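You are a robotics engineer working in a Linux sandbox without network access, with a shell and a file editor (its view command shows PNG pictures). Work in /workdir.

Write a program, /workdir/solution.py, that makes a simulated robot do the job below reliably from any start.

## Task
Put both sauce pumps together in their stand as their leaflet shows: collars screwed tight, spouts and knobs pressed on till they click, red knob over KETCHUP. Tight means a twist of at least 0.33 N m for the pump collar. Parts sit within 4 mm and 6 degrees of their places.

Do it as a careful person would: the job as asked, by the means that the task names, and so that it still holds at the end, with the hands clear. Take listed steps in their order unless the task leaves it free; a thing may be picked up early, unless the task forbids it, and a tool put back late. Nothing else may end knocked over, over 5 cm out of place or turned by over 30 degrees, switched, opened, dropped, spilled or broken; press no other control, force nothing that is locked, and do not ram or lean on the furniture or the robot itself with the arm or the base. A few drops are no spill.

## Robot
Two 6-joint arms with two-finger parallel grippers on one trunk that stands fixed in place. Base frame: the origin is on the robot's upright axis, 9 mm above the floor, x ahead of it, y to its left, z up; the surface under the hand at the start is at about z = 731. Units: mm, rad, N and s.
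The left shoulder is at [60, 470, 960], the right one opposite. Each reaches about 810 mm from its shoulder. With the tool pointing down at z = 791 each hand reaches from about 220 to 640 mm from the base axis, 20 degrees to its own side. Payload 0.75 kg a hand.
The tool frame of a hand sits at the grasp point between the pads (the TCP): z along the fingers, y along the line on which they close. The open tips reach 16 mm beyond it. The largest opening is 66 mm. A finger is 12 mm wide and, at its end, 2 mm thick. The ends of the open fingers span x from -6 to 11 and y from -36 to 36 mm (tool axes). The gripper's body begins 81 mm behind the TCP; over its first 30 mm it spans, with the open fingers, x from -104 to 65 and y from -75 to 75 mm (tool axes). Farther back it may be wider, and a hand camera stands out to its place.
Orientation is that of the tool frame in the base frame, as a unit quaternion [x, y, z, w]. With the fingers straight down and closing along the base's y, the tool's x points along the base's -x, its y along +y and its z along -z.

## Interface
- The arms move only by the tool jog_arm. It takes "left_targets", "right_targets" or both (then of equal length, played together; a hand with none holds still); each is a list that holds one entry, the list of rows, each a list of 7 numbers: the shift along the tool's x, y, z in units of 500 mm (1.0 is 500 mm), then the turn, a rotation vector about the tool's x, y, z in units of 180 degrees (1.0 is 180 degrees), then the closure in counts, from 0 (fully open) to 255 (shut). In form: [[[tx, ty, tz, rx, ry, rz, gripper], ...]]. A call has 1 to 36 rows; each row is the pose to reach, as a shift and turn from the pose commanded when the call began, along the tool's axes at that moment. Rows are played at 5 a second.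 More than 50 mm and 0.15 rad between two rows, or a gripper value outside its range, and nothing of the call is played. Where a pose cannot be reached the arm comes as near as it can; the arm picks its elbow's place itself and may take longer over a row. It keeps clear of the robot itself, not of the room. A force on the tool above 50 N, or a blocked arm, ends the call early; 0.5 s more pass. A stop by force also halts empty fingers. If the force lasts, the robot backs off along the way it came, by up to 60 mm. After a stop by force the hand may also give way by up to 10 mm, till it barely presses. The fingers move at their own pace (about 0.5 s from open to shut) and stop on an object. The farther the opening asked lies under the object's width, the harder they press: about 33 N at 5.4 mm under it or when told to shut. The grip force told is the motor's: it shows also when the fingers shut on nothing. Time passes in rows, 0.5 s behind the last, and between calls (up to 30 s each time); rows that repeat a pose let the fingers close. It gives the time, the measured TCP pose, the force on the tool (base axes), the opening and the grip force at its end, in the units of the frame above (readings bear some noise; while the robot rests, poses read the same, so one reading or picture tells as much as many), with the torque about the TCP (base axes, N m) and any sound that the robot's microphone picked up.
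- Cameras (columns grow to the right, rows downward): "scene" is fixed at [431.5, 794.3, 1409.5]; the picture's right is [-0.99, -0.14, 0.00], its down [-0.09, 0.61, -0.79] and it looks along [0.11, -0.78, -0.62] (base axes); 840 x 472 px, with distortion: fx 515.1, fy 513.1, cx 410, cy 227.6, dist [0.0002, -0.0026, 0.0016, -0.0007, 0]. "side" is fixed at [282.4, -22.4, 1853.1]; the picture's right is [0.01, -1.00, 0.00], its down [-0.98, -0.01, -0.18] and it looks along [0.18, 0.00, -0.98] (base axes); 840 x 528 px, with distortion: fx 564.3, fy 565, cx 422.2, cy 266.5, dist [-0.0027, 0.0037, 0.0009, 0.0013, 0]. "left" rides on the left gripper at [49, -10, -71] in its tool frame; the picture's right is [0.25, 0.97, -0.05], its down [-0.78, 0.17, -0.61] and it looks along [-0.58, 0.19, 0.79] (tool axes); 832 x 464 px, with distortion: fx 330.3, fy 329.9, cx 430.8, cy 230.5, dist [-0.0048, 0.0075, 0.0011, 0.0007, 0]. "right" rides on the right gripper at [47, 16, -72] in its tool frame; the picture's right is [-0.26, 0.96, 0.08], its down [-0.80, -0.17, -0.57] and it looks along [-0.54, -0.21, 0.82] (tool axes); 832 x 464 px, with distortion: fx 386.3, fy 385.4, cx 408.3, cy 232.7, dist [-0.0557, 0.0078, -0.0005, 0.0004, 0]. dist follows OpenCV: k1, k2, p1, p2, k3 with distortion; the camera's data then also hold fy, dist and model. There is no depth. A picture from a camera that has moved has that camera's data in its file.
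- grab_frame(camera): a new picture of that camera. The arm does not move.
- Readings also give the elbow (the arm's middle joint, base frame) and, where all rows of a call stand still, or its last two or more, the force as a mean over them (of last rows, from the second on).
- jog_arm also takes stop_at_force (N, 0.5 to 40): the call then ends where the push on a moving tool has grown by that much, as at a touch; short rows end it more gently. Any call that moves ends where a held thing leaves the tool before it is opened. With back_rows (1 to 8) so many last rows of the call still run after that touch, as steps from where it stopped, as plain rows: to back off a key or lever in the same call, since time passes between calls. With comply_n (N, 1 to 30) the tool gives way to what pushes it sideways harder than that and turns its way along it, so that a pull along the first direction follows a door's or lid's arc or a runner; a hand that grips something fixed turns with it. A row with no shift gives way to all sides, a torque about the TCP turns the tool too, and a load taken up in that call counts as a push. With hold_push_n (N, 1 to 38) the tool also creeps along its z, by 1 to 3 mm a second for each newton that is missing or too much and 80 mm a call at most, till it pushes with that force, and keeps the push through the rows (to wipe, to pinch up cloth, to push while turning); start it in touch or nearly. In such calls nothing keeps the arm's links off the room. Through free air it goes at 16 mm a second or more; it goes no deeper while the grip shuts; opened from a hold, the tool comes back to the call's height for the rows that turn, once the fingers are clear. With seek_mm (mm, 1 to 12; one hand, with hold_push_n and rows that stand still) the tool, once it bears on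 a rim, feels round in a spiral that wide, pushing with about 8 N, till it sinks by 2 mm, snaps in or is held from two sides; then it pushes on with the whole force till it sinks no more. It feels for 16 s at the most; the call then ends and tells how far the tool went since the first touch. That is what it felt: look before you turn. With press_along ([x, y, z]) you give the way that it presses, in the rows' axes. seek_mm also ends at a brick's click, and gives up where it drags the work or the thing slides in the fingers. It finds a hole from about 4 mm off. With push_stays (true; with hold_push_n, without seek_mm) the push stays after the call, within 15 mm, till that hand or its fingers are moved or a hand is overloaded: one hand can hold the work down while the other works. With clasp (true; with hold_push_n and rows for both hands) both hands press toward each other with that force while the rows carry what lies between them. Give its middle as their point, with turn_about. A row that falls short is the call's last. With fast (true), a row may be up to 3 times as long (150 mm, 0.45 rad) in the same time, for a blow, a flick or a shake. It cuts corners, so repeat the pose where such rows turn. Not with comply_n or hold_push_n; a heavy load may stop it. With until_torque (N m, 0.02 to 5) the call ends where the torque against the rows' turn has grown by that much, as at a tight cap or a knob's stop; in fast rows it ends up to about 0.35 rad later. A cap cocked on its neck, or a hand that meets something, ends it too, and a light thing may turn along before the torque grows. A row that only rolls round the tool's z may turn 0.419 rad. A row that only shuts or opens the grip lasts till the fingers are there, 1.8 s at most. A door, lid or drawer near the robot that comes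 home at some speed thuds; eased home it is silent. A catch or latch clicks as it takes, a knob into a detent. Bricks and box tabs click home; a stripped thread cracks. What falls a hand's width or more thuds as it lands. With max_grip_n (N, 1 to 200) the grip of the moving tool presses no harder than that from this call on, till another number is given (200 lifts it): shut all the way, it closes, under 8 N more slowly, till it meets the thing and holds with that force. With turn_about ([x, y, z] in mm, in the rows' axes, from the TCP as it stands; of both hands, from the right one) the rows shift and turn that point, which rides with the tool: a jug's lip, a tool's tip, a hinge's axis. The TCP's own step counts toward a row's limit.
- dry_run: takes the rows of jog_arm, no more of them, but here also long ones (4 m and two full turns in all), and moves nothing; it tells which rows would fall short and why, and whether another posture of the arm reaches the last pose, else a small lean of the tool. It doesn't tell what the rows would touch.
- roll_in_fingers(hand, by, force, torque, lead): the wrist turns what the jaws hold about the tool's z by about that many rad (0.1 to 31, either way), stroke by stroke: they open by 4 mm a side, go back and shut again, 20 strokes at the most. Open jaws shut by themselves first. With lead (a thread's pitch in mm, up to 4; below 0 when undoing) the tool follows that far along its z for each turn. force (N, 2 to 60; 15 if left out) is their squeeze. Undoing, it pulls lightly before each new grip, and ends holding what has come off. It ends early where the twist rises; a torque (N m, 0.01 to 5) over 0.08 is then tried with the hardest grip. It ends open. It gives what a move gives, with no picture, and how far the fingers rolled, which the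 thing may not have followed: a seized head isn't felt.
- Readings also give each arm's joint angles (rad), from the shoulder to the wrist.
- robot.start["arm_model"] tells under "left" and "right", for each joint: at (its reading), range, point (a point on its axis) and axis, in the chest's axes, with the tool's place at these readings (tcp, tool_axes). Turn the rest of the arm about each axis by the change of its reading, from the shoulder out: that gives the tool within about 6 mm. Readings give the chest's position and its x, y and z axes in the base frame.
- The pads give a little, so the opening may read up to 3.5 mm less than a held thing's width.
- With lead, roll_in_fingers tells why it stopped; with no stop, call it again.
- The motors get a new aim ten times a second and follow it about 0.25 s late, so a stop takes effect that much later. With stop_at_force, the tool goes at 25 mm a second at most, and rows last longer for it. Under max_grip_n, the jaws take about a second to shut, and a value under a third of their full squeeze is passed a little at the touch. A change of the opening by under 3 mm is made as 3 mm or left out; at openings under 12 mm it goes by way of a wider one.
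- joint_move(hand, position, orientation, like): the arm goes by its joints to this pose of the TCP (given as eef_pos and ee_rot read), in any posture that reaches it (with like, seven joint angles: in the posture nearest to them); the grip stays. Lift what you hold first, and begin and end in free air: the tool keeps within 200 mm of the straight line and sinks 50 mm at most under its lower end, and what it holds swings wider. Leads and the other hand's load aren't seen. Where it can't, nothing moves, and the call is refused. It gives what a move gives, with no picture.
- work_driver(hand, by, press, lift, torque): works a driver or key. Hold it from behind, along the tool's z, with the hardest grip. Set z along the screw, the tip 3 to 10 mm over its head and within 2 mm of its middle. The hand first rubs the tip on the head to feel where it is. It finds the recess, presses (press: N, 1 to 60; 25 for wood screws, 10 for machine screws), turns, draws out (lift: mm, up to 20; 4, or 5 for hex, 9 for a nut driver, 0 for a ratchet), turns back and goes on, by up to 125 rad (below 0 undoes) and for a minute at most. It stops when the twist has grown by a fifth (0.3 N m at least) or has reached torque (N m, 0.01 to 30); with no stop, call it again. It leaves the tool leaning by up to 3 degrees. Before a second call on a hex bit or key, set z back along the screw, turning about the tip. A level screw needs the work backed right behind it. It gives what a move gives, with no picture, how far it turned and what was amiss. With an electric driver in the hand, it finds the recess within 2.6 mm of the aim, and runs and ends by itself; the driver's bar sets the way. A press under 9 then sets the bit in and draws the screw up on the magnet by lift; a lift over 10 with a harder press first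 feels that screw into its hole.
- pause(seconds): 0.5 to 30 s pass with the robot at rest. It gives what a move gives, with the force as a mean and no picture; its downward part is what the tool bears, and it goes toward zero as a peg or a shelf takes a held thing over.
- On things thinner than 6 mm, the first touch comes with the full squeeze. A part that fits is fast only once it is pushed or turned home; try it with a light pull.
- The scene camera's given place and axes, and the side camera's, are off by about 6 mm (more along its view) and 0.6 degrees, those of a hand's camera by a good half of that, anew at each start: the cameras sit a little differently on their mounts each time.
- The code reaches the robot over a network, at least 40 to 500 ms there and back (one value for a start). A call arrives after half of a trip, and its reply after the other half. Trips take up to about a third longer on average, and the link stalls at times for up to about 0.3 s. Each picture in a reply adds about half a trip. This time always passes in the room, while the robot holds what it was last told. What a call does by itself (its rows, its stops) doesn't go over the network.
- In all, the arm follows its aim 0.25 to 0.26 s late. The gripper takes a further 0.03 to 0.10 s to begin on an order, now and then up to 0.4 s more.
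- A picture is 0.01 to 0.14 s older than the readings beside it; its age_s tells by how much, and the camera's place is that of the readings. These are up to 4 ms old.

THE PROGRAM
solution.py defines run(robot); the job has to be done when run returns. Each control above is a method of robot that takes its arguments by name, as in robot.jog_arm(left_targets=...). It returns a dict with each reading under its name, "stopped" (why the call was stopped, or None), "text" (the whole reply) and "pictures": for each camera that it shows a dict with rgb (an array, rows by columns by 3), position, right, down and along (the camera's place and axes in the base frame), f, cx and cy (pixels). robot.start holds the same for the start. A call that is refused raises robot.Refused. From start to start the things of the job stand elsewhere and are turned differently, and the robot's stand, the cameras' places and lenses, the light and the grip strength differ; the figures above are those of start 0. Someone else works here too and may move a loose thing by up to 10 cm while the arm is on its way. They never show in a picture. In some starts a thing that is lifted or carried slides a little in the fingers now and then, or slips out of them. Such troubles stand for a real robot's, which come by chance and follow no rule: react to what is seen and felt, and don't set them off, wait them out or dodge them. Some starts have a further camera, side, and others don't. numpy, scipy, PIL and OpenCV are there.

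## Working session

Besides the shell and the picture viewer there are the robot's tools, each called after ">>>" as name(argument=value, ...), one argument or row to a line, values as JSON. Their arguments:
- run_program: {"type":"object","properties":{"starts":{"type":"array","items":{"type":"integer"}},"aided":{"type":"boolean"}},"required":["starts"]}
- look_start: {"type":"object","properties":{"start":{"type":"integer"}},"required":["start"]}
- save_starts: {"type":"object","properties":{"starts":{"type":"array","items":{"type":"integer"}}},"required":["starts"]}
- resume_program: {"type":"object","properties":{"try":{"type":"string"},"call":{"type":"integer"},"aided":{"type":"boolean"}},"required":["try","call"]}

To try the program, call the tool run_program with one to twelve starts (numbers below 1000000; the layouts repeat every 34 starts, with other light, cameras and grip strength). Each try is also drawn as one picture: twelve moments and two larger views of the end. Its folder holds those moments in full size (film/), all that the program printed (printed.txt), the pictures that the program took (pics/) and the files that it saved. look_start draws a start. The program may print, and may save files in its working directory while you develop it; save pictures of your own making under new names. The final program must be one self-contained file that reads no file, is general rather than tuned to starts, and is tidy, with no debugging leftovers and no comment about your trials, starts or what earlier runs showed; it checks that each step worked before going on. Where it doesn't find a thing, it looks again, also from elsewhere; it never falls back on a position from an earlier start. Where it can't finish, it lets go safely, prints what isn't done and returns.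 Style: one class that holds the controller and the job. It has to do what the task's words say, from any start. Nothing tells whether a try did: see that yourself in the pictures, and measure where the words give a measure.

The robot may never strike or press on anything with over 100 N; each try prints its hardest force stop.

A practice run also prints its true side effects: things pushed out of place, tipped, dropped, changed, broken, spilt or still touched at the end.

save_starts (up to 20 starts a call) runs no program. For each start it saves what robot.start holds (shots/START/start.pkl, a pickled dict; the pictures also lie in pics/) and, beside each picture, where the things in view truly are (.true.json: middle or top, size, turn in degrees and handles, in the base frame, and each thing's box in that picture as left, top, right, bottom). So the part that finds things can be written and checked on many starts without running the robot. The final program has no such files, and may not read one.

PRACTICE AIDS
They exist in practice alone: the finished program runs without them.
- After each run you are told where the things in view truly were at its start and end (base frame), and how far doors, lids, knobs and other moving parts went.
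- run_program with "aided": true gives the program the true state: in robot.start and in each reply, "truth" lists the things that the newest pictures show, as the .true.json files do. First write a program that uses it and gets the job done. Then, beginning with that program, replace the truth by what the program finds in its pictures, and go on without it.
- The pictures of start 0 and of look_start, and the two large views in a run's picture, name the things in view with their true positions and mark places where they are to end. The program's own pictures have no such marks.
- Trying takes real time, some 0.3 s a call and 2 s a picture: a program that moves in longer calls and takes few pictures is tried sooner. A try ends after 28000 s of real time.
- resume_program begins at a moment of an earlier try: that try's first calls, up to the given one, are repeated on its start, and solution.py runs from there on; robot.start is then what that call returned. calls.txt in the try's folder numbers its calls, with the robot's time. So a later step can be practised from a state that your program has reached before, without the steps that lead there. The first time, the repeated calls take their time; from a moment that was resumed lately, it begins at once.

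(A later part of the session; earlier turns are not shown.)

```bash
cd /workdir && sed -n 1,64p code/b_sight.py; cat code/e_know.py
```

```text
# ------------------------------------------------------------------------------------------------- pictures

CHANNELS = (32, 48, 64, 64, 64)
COLOUR_MIX = np.array([[1.4, 8, 0], [1.4, -8, -8], [1.4, 0, 8]], "f")
BEYOND = 255


def load_net():
    """The net's layers as (weights, bias); the weights are stored as whole steps."""
    shapes = [(48, 32), (288, 32)]
    for a, b in zip(CHANNELS, CHANNELS[1:]):
        shapes += [(4 * a, b), (9 * b, b), (9 * b, b)]
    for a, b in zip(CHANNELS[::-1], CHANNELS[-2::-1]):
        shapes += [(a, b), (9 * b, b)]
    data, layers = io.BytesIO(lzma.decompress(base64.b85decode("".join(WEIGHTS.split())))), []
    for rows, columns in shapes + [(32, len(LABELS))]:
        step, bias = np.frombuffer(data.read(4 * columns), "<f2").astype("f").reshape(2, -1)
        layers.append((np.frombuffer(data.read(rows * columns), "i1").reshape(rows, columns) * step, bias))
    return layers


def segment(net, rgb):
    """The label of each pixel of an upright picture."""
    layers = iter(net)

    def relu(x):
        return np.maximum(x, 0)

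    def mix(x):
        weights, bias = next(layers)
        return (x.reshape(-1, len(weights)) @ weights + bias).reshape(*x.shape[:2], -1)

    def convolve(x):
        (weights, bias), (h, w, c) = next(layers), x.shape
        flat, y = np.pad(x, ((1, 2), (1, 1), (0, 0))).reshape(-1, c), np.tile(bias, (h * (w + 2), 1))
        for k, tap in enumerate(weights.reshape(9, c, -1)):
            y += flat[k // 3 * (w + 2) + k % 3:][:len(y)] @ tap
        return y.reshape(h, w + 2, -1)[:, :w]

    height, width = rgb.shape[:2]
    x = np.pad(rgb, ((0, -height % 32), (0, -width % 32), (0, 0)), "edge").astype("f")
    x = np.pad((np.sqrt(x / 255) - .62) @ COLOUR_MIX, ((1, 1), (1, 1), (0, 0)))
    x, finer = relu(convolve(relu(mix(np.lib.stride_tricks.sliding_window_view(x, (4, 4, 3))[::2, ::2])))), []
    for _ in CHANNELS[1:]:
        finer.append(x)
        x = relu(mix(x.reshape(x.shape[0] // 2, 2, x.shape[1] // 2, -1).swapaxes(1, 2)))
        x = relu(x + convolve(relu(convolve(x))))
    while finer:
        x = relu(finer.pop() + cv2.resize(mix(relu(x)), None, fx=2, fy=2))
        x = x + convolve(x)
    return cv2.resize(mix(x), None, fx=2, fy=2).argmax(2)[:height, :width].astype("u1")


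def camera_pose(picture):
    axes = np.transpose([picture["right"], picture["down"], picture["along"]])
    return pose(turn(turn_vector(axes)), picture["position"])


def develop(net, picture):
    """A view: the picture as a pinhole camera would take it, with its labels."""
    rgb, focal, cx, cy = np.ascontiguousarray(picture["rgb"], "u1"), picture["f"], picture["cx"], picture["cy"]
    real, ideal = (np.array([[focal, 0, cx], [0, fy, cy], [0, 0, 1]]) for fy in (picture.get("fy", focal), focal))
    distortion = np.array(picture.get("dist", np.zeros(5)), float)
    maps = cv2.initUndistortRectifyMap(real, distortion, None, ideal, rgb.shape[1::-1], cv2.CV_32FC1)
# -------------------------------------------------------------------------------------------------- the job

PASSING = (.2, .2, .2, .6, .6, .6)


class PumpAssembly:
    """Knows where things are, moves the arms and does the job.

    All that has a place is a frame in one tree: parts hang from the stand, from the part that they sit in or from a
    hand. One Kalman filter holds these frames, the common scale of the parts and the offsets of the joints.
    A step that goes wrong raises RuntimeError and is tried again from what is then seen.
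    """

    def __init__(self, robot):
        self.robot, self.net, self.random = robot, load_net(), np.random.default_rng(0)
        self.frames, self.parts, self.views, self.arms, self.cameras, self.seated = [], [], [], [], {}, {}
        self.offsets = np.r_[-.03, np.zeros(12)]
        self.P = np.diag(np.r_[.04, np.tile([.6, .5, .6, 1.7, 1.7, 4], 2) * DEG] ** 2)
        self.stand = self.add_frame(None, np.eye(4), (.03, .03, 5, 20, 20, 10), "stand")
        self.landmarks = [self.stand] + [self.add_frame(self.stand, np.eye(4), (0, 0, 0, .7, .7, 0), shape)
                                         for shape in FIXED[1:]]
        self.add_frame(self.stand, pose(about(Y, .52), (165, 0, 0)), shape="leaflets")
        for number, hand in enumerate(HANDS):
            self.arms.append(Record(hand=hand, shoulder=np.array([60., 470 * SIDE[hand], 960]), opening=WIDE_OPEN,
                                    slot=slice(1 + 6 * number, 7 + 6 * number), way=np.zeros(6), trim=np.zeros(6),
                                    parked=np.array([-.1 * SIDE[hand], -.45, 1.95, 0, 1.25, 0]), aim=None,
                                    in_step=False, held=None))
        self.note(robot.start)
        for arm, other in zip(self.arms, self.arms[::-1]):
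            arm.other, arm.last_seen = other, arm.reading
            arm.tool = self.add_frame(None, np.eye(4), PASSING, arm=arm)
            arm.fingers = [self.add_frame(arm.tool, np.eye(4), shape="finger") for _ in range(2)]
            arm.mount = inverse(arm.reading) @ camera_pose(robot.start["pictures"][arm.hand])
            self.cameras[arm.hand] = self.add_frame(arm.tool, arm.mount, (.35, .35, .35, 3, 3, 4))
        for name, picture in robot.start["pictures"].items():
            if name not in HANDS:
                self.cameras[name] = self.add_frame(None, camera_pose(picture), (.5, .5, .5, 7, 7, 7))

    # ------------------------------------------------------------------------------------- where things are

    @property
    def scale(self):
        return np.exp(self.offsets[0])

    def add_frame(self, parent, T, spread=None, shape=None, arm=None):
        frame = Record(parent=parent, T=T, shape=shape, arm=arm, slot=None, known=True, number=len(self.frames),
                       scales=shape not in (None, "finger"))
        self.frames.append(frame)
        if spread is not None:
            frame.slot, self.P = slice(len(self.P), len(self.P) + 6), np.pad(self.P, (0, 6))
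            self.loosen(frame, spread)
        return frame

    def loosen(self, frame, spread, keep=0.):
        """Makes a frame as unsure as the spread (degrees, mm) says, keeping a share of what was known."""
        self.P[frame.slot] *= keep
        self.P[:, frame.slot] *= keep
        root = np.diag(np.multiply(spread, [DEG] * 3 + [1] * 3))
        if frame.scales and frame.parent and frame.parent.arm:
            root[3:, :3] = skew(TIPS / 2 - frame.T[:3, 3]) @ root[:3, :3]
        self.P[frame.slot, frame.slot] += root @ root.T * (1 - keep ** 2)

    def size(self, frame):
        return self.scale if frame and frame.scales else 1

    def angles(self, arm):
        return arm.q + self.offsets[arm.slot]

    def base_of(self, frame):
        if frame.parent:
            return self.pose_of(frame.parent)
        return links(frame.arm.shoulder, self.angles(frame.arm))[3] if frame.arm else np.eye(4)

    def pose_of(self, frame):
        return self.base_of(frame) @ stretched(frame.T, self.size(frame.parent))

    def in_world(self, frame, T):
        return self.pose_of(frame) @ stretched(T, self.size(frame))

    def in_frame(self, frame, W):
        return stretched(inverse(self.pose_of(frame)) @ W, 1 / self.size(frame))

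    def hang(self, part, parent, spread):
        part.T, part.parent = self.in_frame(parent, self.pose_of(part)), parent
        self.loosen(part, spread)

    def twists(self, frame):
        """How a frame turns and shifts, about the origin, with each of the filter's unknowns."""
        J, base = self.twists(frame.parent) if frame.parent else np.zeros((6, len(self.P))), self.base_of(frame)
        R, shift = base[:3, :3], base[:3, :3] @ frame.T[:3, 3] * self.size(frame.parent)
        if frame.arm:
            J[:, frame.arm.slot] = joint_twists(frame.arm.shoulder, self.angles(frame.arm))
        if frame.parent and frame.parent.scales:
            J[3:, 0] += shift
        if frame.slot:
            J[:, frame.slot] = np.block([[R, 0 * R], [skew(base[:3, 3] + shift) @ R, R * self.size(frame.parent)]])
        return J

    def belief(self):
        return self.offsets, [frame.T for frame in self.frames], self.P.copy()

    def believe(self, belief, step=None):
        self.offsets, poses, self.P = belief[0], belief[1], belief[2].copy()
        for frame, T in zip(self.frames, poses):
            frame.T = nudged(T, step[frame.slot]) if frame.slot and step is not None else T
        if step is not None:
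            self.offsets = self.offsets + step[:len(self.offsets)]

    # ---------------------------------------------------------------------------------------------- looking

    def in_sight(self, view):
        """The frames that a view may show, and their meshes and poses in its camera."""
        to_camera, frames, items = inverse(self.pose_of(view.camera)), [], []
        for frame in self.frames:
            if frame.shape and frame.known and (view.camera.slot or not frame.parent or not frame.parent.arm):
                shape, M = MESHES[frame.shape], scaled(to_camera @ self.pose_of(frame), self.size(frame))
                middle = apply(M, shape.middle)
                if (np.abs(middle[:2]) < middle[2] * view.centre * 1.1 / view.focal + 1.7 * shape.radius).all():
                    frames.append(frame)
                    items.append((shape, M))
        return frames, items

    def fit(self, views, wanted, shaken=False):
        """Fits all that is unsure to the outlines of some frames; gives (points matched, points due) for each."""
        start, step, numbers = self.belief(), np.zeros(len(self.P)), {frame.number for frame in wanted}
        if shaken:
            step = self.random.multivariate_normal(step, self.P, check_valid="ignore", method="eigh")
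            self.believe(start, step)
        for cooling in .55 ** np.arange(12):
            H, g, widest, tally = np.zeros_like(self.P), np.zeros_like(step), 0, np.zeros((len(self.frames), 2))
            for view in views:
                frames, items = self.in_sight(view)
                which = [k for k, frame in enumerate(frames) if frame.number in numbers
                         and (frame.shape != "finger" or frame.parent is view.camera.parent)]
                edge, C = outline(items, view.focal, 9, which), self.pose_of(view.camera)
                slope = np.c_[edge.normal, -(edge.normal * edge.P[:, :2]).sum(1) / edge.P[:, 2]] @ C[:3, :3].T
                zoom = view.focal / edge.P[:, 2]
                rows = np.c_[np.cross(apply(C, edge.P), slope), slope] * zoom[:, None]
                spread, moves, camera = np.zeros(len(rows)), {}, self.twists(view.camera)
                for k in np.unique(edge.item):
                    A, own = self.twists(frames[k]) - camera, edge.item == k
                    A[3:, 0] -= C[:3, :3] @ items[k][1][:3, 3] * frames[k].scales
                    spread[own], moves[k] = np.sqrt(np.abs((rows[own] @ (A @ self.P @ A.T) * rows[own]).sum(1))), A
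                spread, grain = np.minimum(spread, 25) * cooling, np.hypot(.6, .2 * zoom)
                offset, trust, hidden = edge_offsets(view, edge, 2.5 * spread + 4 * grain)
                weight = trust / (1 + (offset / (1.5 * grain + 1.2 * spread)) ** 2) ** 2 / (grain ** 2 + spread ** 2 / 10)
                for k, A in moves.items():
                    own = edge.item == k
                    terms = np.c_[rows[own], offset[own], grain[own]]
                    S = terms.T @ (terms * weight[own, None]) * 25 / (25 + own.sum())
                    S -= np.outer(S[7], S[7]) / (S[7, 7] + 6)
                    H, g = H + A.T @ S[:6, :6] @ A, g + A.T @ S[:6, 6]
                    due = own & ~hidden
                    tally[frames[k].number] += (due & (trust > 0) & (np.abs(offset) < 2 * grain)).sum(), due.sum()
                    widest = max(widest, np.median(spread[own] / grain[own]))
            P = np.linalg.solve(np.eye(len(H)) + self.P @ H, self.P)
            step = P @ (g + H @ step)
            self.believe(start, step)
            if widest < .6 and cooling < 1:
                break
        self.P = (P + P.T) / 2
        return tally

    def take_in(self, pictures):
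        """Corrects what is known by new pictures, and notes which parts do not show where they should."""
        views = [develop(self.net, picture) for picture in pictures.values()]
        for view, name in zip(views, pictures):
            view.camera = self.cameras[name]
        wanted, fingers = self.landmarks + self.parts, []
        for arm in self.arms:
            if arm.hand in pictures:
                self.note_pose(arm, camera_pose(pictures[arm.hand]) @ inverse(arm.mount), arm.q)
            keep, arm.last_seen = np.exp(-span(arm.last_seen, arm.reading) / 150), arm.reading
            arm.tool.T = nudged(np.eye(4), gap(np.eye(4), arm.tool.T) * keep)
            self.loosen(arm.tool, PASSING, keep)
            for finger, side in zip(arm.fingers, (np.eye(4), MIRROR)):
                finger.T = side @ pose(at=Y * arm.width / 2)
            fingers += arm.fingers * (not self.parts)
        start, tries = self.belief(), []
        while len(tries) < (2 if self.parts else 12) and not any(found.quality > .62 for found in tries):
            matched, due = self.fit(views, wanted + fingers, bool(tries)).T
            quality = sum(matched[frame.number] for frame in wanted) / (sum(due[frame.number] for frame in wanted) + 10)
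            tries.append(Record(quality=quality, belief=self.belief(), matched=matched, due=due))
            self.believe(start)
        best = max(tries, key=lambda found: found.quality)
        for part in self.parts:
            part.fit = best.matched[part.number] / best.due[part.number] if best.due[part.number] >= 20 else None
        amiss = [part.number for part in self.parts if part.fit is not None and part.fit < .3]
        if amiss:
            self.fit(views, [frame for frame in wanted if frame.number not in amiss])
        elif best.quality > .4 or self.parts:
            self.believe(best.belief)
        else:
            return 0
        for view in views:
            view.camera = Record(parent=self.stand, T=self.in_frame(self.stand, self.pose_of(view.camera)), slot=None,
                                 arm=None)
        self.views = self.views[-9:] + views
        return best.quality

    def look(self, *cameras):
        return self.take_in({name: self.robot.grab_frame(camera=name)["pictures"][name] for name in cameras})

    def ground(self, points):
        """The height of the mat or the table under points of the stand's frame."""
        return np.where((np.abs(points[..., :2] + (19.9, 0)) < (159.9, 410.2)).all(-1), 0, TABLE_Z)

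    def guesses(self, kind, views):
        """Poses in the stand's frame for the best part of a kind among the pixels that no known part explains."""
        worth, sights, open_views = np.full(256, -.15), [np.zeros((0, 7))], []
        worth[[L.room, L.mat]], worth[[L.robot, BEYOND]], worth[kind.labels] = -1, 0, .6
        for view in views:
            rows, columns = np.nonzero(worth[view.labels] > 0)
            rays, labels, C = rays_through(view, rows, columns), view.labels.copy(), view.camera.T
            landing = apply(C, rays * -C[2, 3] / np.minimum(rays @ C[2, :3], -.01)[:, None])
            swollen = swung(np.eye(4), np.eye(3) * (1 + 4 / kind.shape.radius), kind.shape.middle)
            taken = cast([(shape, M @ swollen) for shape, M in self.in_sight(view)[1] if shape is kind.shape], rays)[2] >= 0
            taken |= (np.abs(landing[:, :2] + (70, 0)) > (320, 620)).any(1)
            labels[rows[taken], columns[taken]] = BEYOND
            open_views.append(Record(**{**vars(view), "labels": labels}))
            sights.append(np.c_[0 * rays + C[:3, 3], rays @ C[:3, :3].T, labels[rows, columns]][~taken])
        sights = np.concatenate(sights)
        if len(sights) < 12:
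            return []

        def score(poses):
            total = 0
            for view in open_views:
                M = inverse(view.camera.T) @ poses
                points = apply(M, kind.dots)
                found = labels_at(view, points[..., :2] / np.maximum(points[..., 2:], 1))
                front = inverse(M)[..., :3, 3] @ kind.shape.N[kind.faces].T > kind.shape.D[kind.faces]
                named = front & (found == kind.shape.labels[kind.faces])
                total = total + worth[found].mean(-1) + .6 * named.sum(-1) / (front.sum(-1) + 1)
            return total

        def climb(poses):
            for size in .6 ** np.arange(7):
                steps = self.random.normal(0, size, (len(poses), 24, 6)) * (np.arange(24) > 0)[:, None]
                tries = nudged(poses[:, None] @ middle, steps * [.05, .05, .2, wide, wide, 2.5]) @ inverse(middle)
                scores = score(tries)
                poses, scores = tries[np.arange(len(poses)), scores.argmax(1)], scores.max(1)
                best = np.argsort(-scores)[:int(6 + 14 * size)]
                poses, scores = poses[best], scores[best]
            return poses, scores

        count, wide, middle = 1500, 1 + kind.shape.radius / 9, pose(at=kind.dots.mean(0))
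        origin, ray, label = np.split(self.random.choice(sights, count), [3, 6], axis=1)
        poses = pose(about(Z, self.random.uniform(0, 2 * np.pi, count))) @ self.random.choice(kind.rests, count)
        dot = kind.dots[(self.random.random((count, len(kind.dots))) + (kind.shape.labels[kind.faces] == label)).argmax(1)]
        dot = (poses @ pose(at=dot))[:, :3, 3]
        fall = np.minimum(ray[:, 2:], -.02)
        level = np.where(np.arange(count) % 4, self.ground(origin + ray * (dot - origin)[:, 2:] / fall),
                         self.random.uniform(0, 125, count))
        poses = shifted(poses, origin + ray * (level[:, None] + (dot - origin)[:, 2:]) / fall - dot)
        best = climb(poses[np.argsort(-score(poses) + .2 * (level > 0))[:12]])[0][0]
        poses = np.array([pose(about(Z, azimuth * DEG)) @ rest for rest in kind.rests for azimuth in range(
            0, 360 // kind.turns if abs(rest[2, 2]) > .99 else 360, 30)])
        lowest = apply(best, kind.shape.V)[:, 2].min()
        poses = shifted(poses, ((best - poses) @ middle)[:, :3, 3] * [1, 1, 0] + lowest * Z)
        poses, scores = climb(np.r_[poses, best[None]])
        found = []
        for T in poses[scores > max(.8 * scores[0], .45)]:
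            if all(span(T @ middle, nearest_like(kind, other, T) @ middle, 25) > 8 for other in found):
                found.append(T)
        return found[:3]

    def find(self, part):
        """Seeks a part in the latest views."""
        part.known, part.parent, tries = False, self.stand, []
        for T in self.guesses(part.kind, self.views):
            part.T, part.known = T, True
            self.loosen(part, (5, 5, 6, 3, 3, 2.5))
            matched, due = self.fit(self.views, [part])[part.number]
            tries.append((matched / (due + 15), part.T))
        part.fit, part.T = max(tries, key=lambda found: found[0], default=(0, part.T))
        part.known = part.fit > .3
        self.lay(part, 1.5)
        return part.known

    def lay(self, part, slack):
        """Takes a loose part to rest flat on the ground if it nearly does."""
        kind, middle = part.kind, apply(part.T, part.kind.shape.middle)
        if kind.name == "ball":
            part.T = pose(at=middle - kind.shape.middle)
            return self.loosen(part, (0, 0, 0, slack, slack, 1))
        if kind.turns == ROUND:
            part.T = part.T @ pose(about(Z, np.arctan2(part.T[2, 1], part.T[2, 0])))
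        flat = swung(part.T, aligning(part.T[:3, 2], Z * np.sign(part.T[2, 2] + 1e-9)), middle)
        air = apply(flat, kind.shape.V)[:, 2].min() - self.ground(middle)
        if span(flat, part.T, max(kind.shape.radius, 40)) < 3.5 and abs(air) < 3:
            part.T = shifted(flat, -air * Z)
            return self.loosen(part, (.3, .3, slack, slack, slack, .4))
        return self.loosen(part, (2.5, 2.5, 1.5 * slack, slack, slack, 1))

    def redness(self, frame, label, side=0):
        """How red the pixels with a label are on a frame, or on its one side."""
        colours = [np.zeros((0, 3))]
        for view in self.views:
            rows, columns = np.nonzero(view.labels == label)
            rays, M = rays_through(view, rows, columns), inverse(self.in_frame(frame, self.pose_of(view.camera)))
            depth, _, owner = cast([(MESHES[frame.shape], M)], rays)
            colours.append(view.rgb[rows, columns][(owner == 0) & (apply(inverse(M), rays * depth[:, None])[:, 1] * side >= 0)])
        red, green, _ = np.concatenate(colours).T
        return np.median((red - green) / (red + green + 1)) if len(red) else 0
```

```bash
cd /workdir && cat code/f_move.py code/g_plan.py
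```

```text
    # ----------------------------------------------------------------------------------------------- moving

    def note_pose(self, arm, reading, q):
        arm.reading, arm.q = reading, joints(arm.shoulder, reading, q)[0] if abs(q[4]) > .05 else q

    def note(self, reply):
        for arm in self.arms:
            at, quaternion, angles, arm.width, arm.force, arm.moment = (np.array(reply[f"{arm.hand}_{name}"]) for name in (
                "eef_pos", "ee_rot", "joint angles", "gripper_width", "contact_force", "moment"))
            self.note_pose(arm, pose(Rotation.from_quat(quaternion).as_matrix(), at),
                           np.delete(angles, 2) * np.where([1, 0, 0, 1, 0, 1], -SIDE[arm.hand], 1))
        self.heard = reply.get("text", "")

    def play(self, arm, aims, **options):
        """Commands the tool through poses; tells whether a stop that the options ask for ended it."""
        rows = [arm.aim]
        for aim in aims:
            last, step = rows[-1], gap(rows[-1], aim)
            count = int(max(norm(step[:3]) / .14, norm(step[3:]) / 47)) + 1
            rows += [nudged(last, step * (k + 1) / count) for k in range(count)]
        while len(rows) > 1:
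            steps = gap(np.eye(4), inverse(arm.aim) @ np.array(rows[1:37]))
            steps = steps[np.cumsum(norm(steps[:, :3]) > 2.9) == 0]
            targets = np.c_[steps[:, 3:] / 500, steps[:, :3] / np.pi, [round(255 - 255 * arm.opening / WIDE_OPEN)] * len(steps)]
            reply = self.robot.jog_arm(**{f"{arm.hand}_targets": [targets.tolist()]}, **options)
            self.note(reply)
            rows = rows[len(steps):]
            arm.aim = rows[0]
            if reply["stopped"]:
                arm.aim, arm.way, arm.in_step = arm.reading, np.zeros(6), False
                if "as much as was asked" in reply["text"]:
                    return True
                raise RuntimeError(f"the {arm.hand} arm was stopped: {reply['stopped']}")
        return False

    def drive(self, arm, path, push=None, **options):
        """Takes the joints along a path, making up for sag and friction; in touch, with a push (N) at the tips."""
        path = np.array(path) - self.offsets[arm.slot]
        (sag, play), ways = sag_and_play(path), []
        for step in np.diff(np.r_[arm.q[None], path], axis=0):
            arm.way = np.clip(arm.way + step / (.015 * DEG), -1, 1)
            ways.append(arm.way)
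        aims = path - sag + ways * play + arm.trim
        if push is not None:
            aims += [np.r_[np.cross(apply(links(arm.shoulder, q)[3], TIPS), push), push] @ joint_twists(arm.shoulder, q)
                     / STIFFNESS for q in path]
        stopped = self.play(arm, links(arm.shoulder, np.r_[aims, aims[-1:]])[3], **options)
        if push is None and abs(arm.q[4]) > .15 and norm(path[-1] - arm.q) < .1:
            miss = span(links(arm.shoulder, path[-1])[3], arm.reading, 100)
            arm.trim = .9 * arm.trim + (path[-1] - arm.q) * np.clip(miss / 4, .25, .9)
        return stopped

    def reach(self, arm, T, near=None):
        return joints(arm.shoulder, T @ inverse(arm.tool.T), self.angles(arm) if near is None else near)

    def glide(self, arm, T, pace=8, push=None):
        """Moves the tool in a straight line, by about so many mm a row."""
        here = self.pose_of(arm.tool)
        shares = (1 - np.cos(np.linspace(0, np.pi, int(span(here, T) / pace + 2.7))[1:])) / 2
        path, margin = self.reach(arm, nudged(here, gap(here, T) * shares[:, None]))
        if margin.min() < -.04:
            raise RuntimeError(f"the {arm.hand} arm does not reach that far")
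        self.drive(arm, path, push)

    def close_in(self, arm, T, within=1., pace=8):
        """Glides through free air and corrects until the tool is within so many mm of the pose."""
        for _ in range(4):
            self.glide(arm, T, pace)
            if norm(gap(self.pose_of(arm.tool), T) * [60, 60, 60, 1, 1, .5]) < within:
                break

    def open_to(self, arm, opening):
        arm.opening = min(opening, WIDE_OPEN)
        self.play(arm, [arm.aim] * 2)

    def room(self, tools, balls, obstacles, far):
        """For each solid and each tool pose, how far it stays from balls that ride with the tool, up to far."""
        groups = np.pad(balls, ((0, -len(balls) % 16), (0, 0)), "edge").reshape(-1, 16, 4).astype("f")
        centres, found = groups[..., :3].mean(1), [np.full(len(tools), far, "f")]
        reach = (norm(groups[..., :3] - centres[:, None]) + groups[..., 3]).max(1) + far
        for shape, W, size in obstacles:
            M = (inverse(W) @ tools / size).astype("f")
            coarse = apply(M, centres).astype("f")
            for body in SOLIDS[shape]:
                i, j = np.nonzero(distance_to(body, coarse) * size < reach)
                if len(i):
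                    points = groups[j, :, :3] @ M[i, :3, :3].swapaxes(1, 2) + M[i, None, :3, 3]
                    found.append(found[0].copy())
                    np.minimum.at(found[-1], i, (distance_to(body, points) * size - groups[j, :, 3]).min(1))
        return np.array(found)

    def obstacles(self, but=None):
        return [("platform", np.eye(4), 1)] + [
            (frame.shape, self.pose_of(frame), self.scale) for frame in self.frames
            if frame.shape in SOLIDS and frame.known and frame is not but and not (frame.parent and frame.parent.arm)]

    def load(self, arm):
        """Balls round a hand and what it holds, in the tool's frame."""
        balls = hand_balls(max(arm.width, arm.opening))
        if arm.held:
            balls = np.r_[balls, np.insert(apply(scaled(arm.held.T, self.scale), arm.held.kind.cloud), 3, 3, axis=1)]
        return balls

    def apart(self, arm, path, others):
        """For each posture of an arm, how far it stays from the other arm in any of its postures."""
        found = []
        for one, postures in ((arm, path), (arm.other, others)):
            balls = [(0, 0, -5, 40), (0, 40, -70, 55), (0, -40, -70, 55), (40, 0, -90, 42), (-70, 0, -120, 50),
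                     (0, 0, -135, 50), (0, 0, -200, 55)]
            if one.held:
                balls.append((*apply(one.held.T, one.held.kind.shape.middle), one.held.kind.shape.radius))
            balls, (_, fore, _, tool) = np.array(balls), links(one.shoulder, np.array(postures))
            found += [np.concatenate([apply(tool, balls[:, :3]), apply(fore, np.outer([60, 150, 230], X))], 1),
                      np.r_[balls[:, 3], 55, 55, 55]]
        own, radii, theirs, their_radii = found
        return (norm(own[:, :, None, None] - theirs) - radii[:, None, None] - their_radii).min((1, 2, 3))

    def routes(self, arm, start, goal):
        """Ways from one posture to another, the plainest first."""
        def raised(q, height):
            tool = links(arm.shoulder, q)[3][:3, 3]
            return q - np.eye(6)[1] * max(height - tool[2], 0) / max(norm(tool - arm.shoulder), 300)

        heights = links(arm.shoulder, np.array([start, goal]))[3][:, 2, 3]
        for height in heights.min() + np.array([0, 30, 60, 100, 140, 190, 250, 320]):
            yield [start, raised(start, height), raised((start + goal) / 2, height), raised(goal, height), goal]
        for number in range(60):
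            via = [raised(q, height + self.random.uniform(20, 200)) + self.random.normal(0, number / 300, 6)
                   for q, height in zip((start, goal), heights)]
            between = arm.parked + self.random.random() * ((via[0] + via[1]) / 2 - arm.parked)
            yield np.clip([start, via[0], between, via[1], goal], JOINT_LOW + [0, 0, .35, 0, 0, 0], JOINT_HIGH)

    def travel(self, arm, goal):
        """Takes an arm to a posture on a way that keeps clear of everything; the other arm makes room."""
        start, balls, obstacles, best = self.angles(arm), self.load(arm), self.obstacles(), (-np.inf, None)
        if norm(goal - start) < .01:
            return
        for stops in self.routes(arm, start, goal):
            path = joint_line(stops, .018)
            tools = links(arm.shoulder, path)[3]
            room, way = self.room(tools, balls, obstacles, 25).min(0), np.r_[0, np.cumsum(span(tools[1:], tools[:-1], 100))]
            need = np.minimum(min(room[0], 8) - 2 + .2 * way, min(room[-1], 8) - 2 + .2 * (way[-1] - way)).clip(None, 22)
            best = max(best, ((room - need).min(), stops, room[1:-1].min(initial=25) - min(room[0], room[-1], 5)),
                       key=lambda found: found[0])
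            if best[0] >= 0:
                break
        if best[2] < -2:
            raise RuntimeError(f"the {arm.hand} arm finds no free way")
        path = joint_line(best[1], .004)
        gaps = self.apart(arm, path[::5], [self.angles(arm.other)])
        if gaps.min() < min(gaps[0] - 3, 15) and goal is not arm.parked:
            self.park(arm.other)
        ramp = np.cumsum([1, 2, 4, 7, 10] + [13] * (len(path) // 13))
        ramp = np.r_[0, ramp[ramp < len(path) / 2]]
        self.drive(arm, path[np.unique(np.r_[ramp[1:], len(path) // 2, len(path) - 1 - ramp])])
        if not arm.in_step:
            self.get_in_step(arm, self.angles(arm))

    def get_in_step(self, arm, q):
        """An absolute move in free air, after which the commanded pose is known exactly."""
        q = q - self.offsets[arm.slot]
        aim = links(arm.shoulder, q - sag_and_play(q)[0])[3]
        like = np.insert(q * np.where([1, 0, 0, 1, 0, 1], -SIDE[arm.hand], 1), 2, 0)
        self.note(self.robot.joint_move(hand=arm.hand, position=aim[:3, 3].tolist(), like=like.tolist(),
                                        orientation=Rotation.from_matrix(aim[:3, :3]).as_quat().tolist()))
        arm.aim, arm.way, arm.in_step = aim, np.zeros(6), True

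    def park(self, arm):
        self.travel(arm, arm.parked)

    def make_room(self, arm, postures):
        if self.apart(arm, postures, [self.angles(arm.other)]).min() < 15:
            self.park(arm.other)

    def watch(self, arm, point, others, rise=30):
        """Puts a hand where its camera sees a point from about so many degrees above, clear of the other arm."""
        radial = np.arctan2(*(point - arm.shoulder)[1::-1])
        aside, above, distance = (grid.ravel() for grid in np.meshgrid(
            np.arange(-60, 61, 15), rise + np.arange(-10, 31, 10), [170, 210, 260, 330]))
        R = tool_axes(radial + aside * DEG, (52 - above) * DEG)
        eyes = point - R @ arm.mount[:3, 2] * distance[:, None]
        postures, margin = self.reach(arm, pose(R, eyes - R @ arm.mount[:3, 3]), np.zeros(6))
        cost = np.abs(aside) / 40 + np.abs(above - rise) / 20 + distance / 60 + 99 * (margin < .03)
        tools = links(arm.shoulder, postures)[3]
        cost += 99 * (self.room(tools, self.load(arm), self.obstacles(), 30).min(0) < 28)
        cost += 99 * (self.apart(arm, postures, others) < 18)
        ring = point + 14 * np.array([X, Y, -X, -Y, 0 * Z])
        busy = links(arm.other.shoulder, np.array(others[-1]))[3]
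        bodies = [(MESHES[shape], scaled(W, size)) for shape, W, size in self.obstacles() if shape in MESHES]
        bodies += [(MESHES["finger"], busy @ finger.T) for finger in arm.other.fingers]
        for k in np.argsort(cost)[:30]:
            to_camera = inverse(tools[k] @ arm.mount)
            points = apply(to_camera, ring)
            cost[k] += 1.5 * (cast([(shape, to_camera @ W) for shape, W in bodies], points / points[:, 2:])[0]
                              < points[:, 2] - 30).sum() - 9
        if cost.min() > 50:
            return False
        self.travel(arm, postures[cost.argmin()])
        return True

    # --------------------------------------------------------------------------------------------- planning

    def grips_of(self, kind):
        return stretched(kind.grips, self.scale) @ pose(at=-TIPS)

    def crowding(self, tools, openings, obstacles, lenient=False):
        """The cost of being near to things, at tool poses and on the way there."""
        cost = np.zeros(len(tools))
        for back, opening in itertools.product((0, 14, 34), np.unique(openings)):
            i = np.flatnonzero((openings == opening) & np.isfinite(cost))
            room = self.room(backed(tools[i], back), hand_balls(opening * self.scale), obstacles, 12)
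            cost[i] = np.maximum(cost[i], np.where(room < .5 - 2 * lenient, np.inf,
                                                   8 * np.exp(-room.clip(-2) / 2.5) - .06).sum(0))
        return cost

    def strain(self, arm, tools, lift, lenient=False):
        """The cost of tool poses to an arm that must also lift them and draw them back."""
        cost, i = np.full(len(tools), np.inf), np.flatnonzero(tools[:, 2, 2] < .1)
        i = i[norm(tools[i, :3, 3] - HAND * tools[i, :3, 2] - arm.shoulder) < norm(UPPER_ARM) + FOREARM]
        q, margin = joints(arm.shoulder, tools[i])
        moved, margins = joints(arm.shoulder, np.array([shifted(tools[i], lift * Z), backed(tools[i], 45)]), q)
        margin, bend = np.minimum(margin, margins.min(0)), (np.r_[q[None], moved][..., 4] * np.sign(q[:, 4])).min(0)
        cost[i] = np.where(margin < -.03 * lenient, np.inf, 1.5 * np.exp(-margin.clip(-1) / .06) + 6 * np.exp(-bend.clip(0) / .14)
                           + .15 * (q[:, 3] ** 2 + q[:, 5] ** 2) + 2 * (1 + tools[i, 2, 2]) ** 2)
        return cost

    def holds(self, arm, part, places, grips, openings, lift, lenient=False):
        """For each place of a part and each grip, the least cost of holding it so, and the tool's pose."""
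        tools = places[:, None, None] @ stretched(part.kind.likes, self.scale) @ grips[:, None]
        shape, tools = tools.shape[:3], tools.reshape(-1, 4, 4)
        cost = self.strain(arm, tools, lift, lenient)
        i = np.flatnonzero(np.isfinite(cost))
        cost[i] += self.crowding(tools[i], np.broadcast_to(openings[:, None], shape).ravel()[i], self.obstacles(part),
                                 lenient)
        best = cost.reshape(shape).argmin(2) + np.arange(0, len(cost), shape[2]).reshape(shape[:2])
        return cost[best], tools[best]

    def spots(self, part):
        """Poses in which a part can be laid down in the open, for a new grip or for the other hand."""
        kind, stand = part.kind, self.pose_of(self.stand)
        things = [thing for thing in self.obstacles(part) if thing[0] != "mat"]
        points = np.array(list(itertools.product(range(-290, 100, 15), range(-400, 401, 20), [0.])))
        points[:, 2] = self.ground(points)
        rim = min(kind.shape.radius, 65) + 12
        points = points[np.ptp(self.ground(points[:, None] + rim * np.array([X, Y, -X, -Y, 0 * Z])), axis=1) == 0]
        places = stand @ pose(at=points * self.scale)
        room = self.room(places, np.array([[0, 0, 10, 0], [0, 0, 60, 0]]), things, rim + 70).min(0)
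        points = points[np.unique([(norm(places[:, :2, 3] - wish) - 5 * room).argmin()
                                   for wish in ((340, 0), (380, 260), (380, -260))])]
        poses = np.array([pose(about(Z, azimuth * DEG), point) @ rest for point in points
                          for rest in kind.rests[:2 if kind.turns == ROUND or kind.name == "spout" else 1]
                          for azimuth in range(0, 360 // kind.turns if abs(rest[2, 2]) > .99 else 360, 30)])
        poses = poses[np.ptp(self.ground(apply(poses, kind.cloud)), axis=1) == 0]
        poses = stand @ stretched(poses, self.scale)
        return poses[self.room(poses, np.insert(kind.cloud * self.scale, 3, 0, axis=1), things, 20).min(0) > 15]

    def plan(self, part, goal, patience):
        """The cost, the arm and the grip for taking a part, and the spot where it has to be laid down first, if any."""
        kind, grips = part.kind, self.grips_of(part.kind)
        own = kind.costs + self.crowding(grips, kind.openings, [(kind.name, np.eye(4), self.scale)]) / 2

        def costs(places, lift, wanted):
            found = np.full((len(places), 2, len(grips)), np.inf)
            for number, arm in enumerate(self.arms):
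                i = np.flatnonzero(np.isfinite(np.broadcast_to(wanted, (2, len(grips)))[number]))
                if len(i) and len(places):
                    found[:, number, i] = self.holds(arm, part, places, grips[i], kind.openings[i], lift)[0]
            return found

        start = costs(self.pose_of(part)[None], 35, own)[0] + own
        end = costs(goal[None], kind.mouth - kind.drop + 14, own)[0]
        totals, spots = (start + end)[None], []
        if not totals.min() < start.min() + (end + own).min() + patience and np.isfinite(start.min() + end.min()):
            spots = self.spots(part)
            for wanted in (np.minimum(start, end), own):
                between, onward = costs(spots, 30, wanted), end
                for _ in range(3):
                    via = between + (between + own + onward).min((1, 2), keepdims=True) + patience
                    onward = np.minimum(end, via.min(0, initial=np.inf))
                totals = start + np.r_[end[None], via]
                if totals.min() < 30 + patience:
                    break
        spot, number, grip = np.unravel_index(totals.argmin(), totals.shape)
        return Record(cost=totals.min(), arm=self.arms[number], grip=grip, spot=spots[spot - 1] if spot else None)
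```

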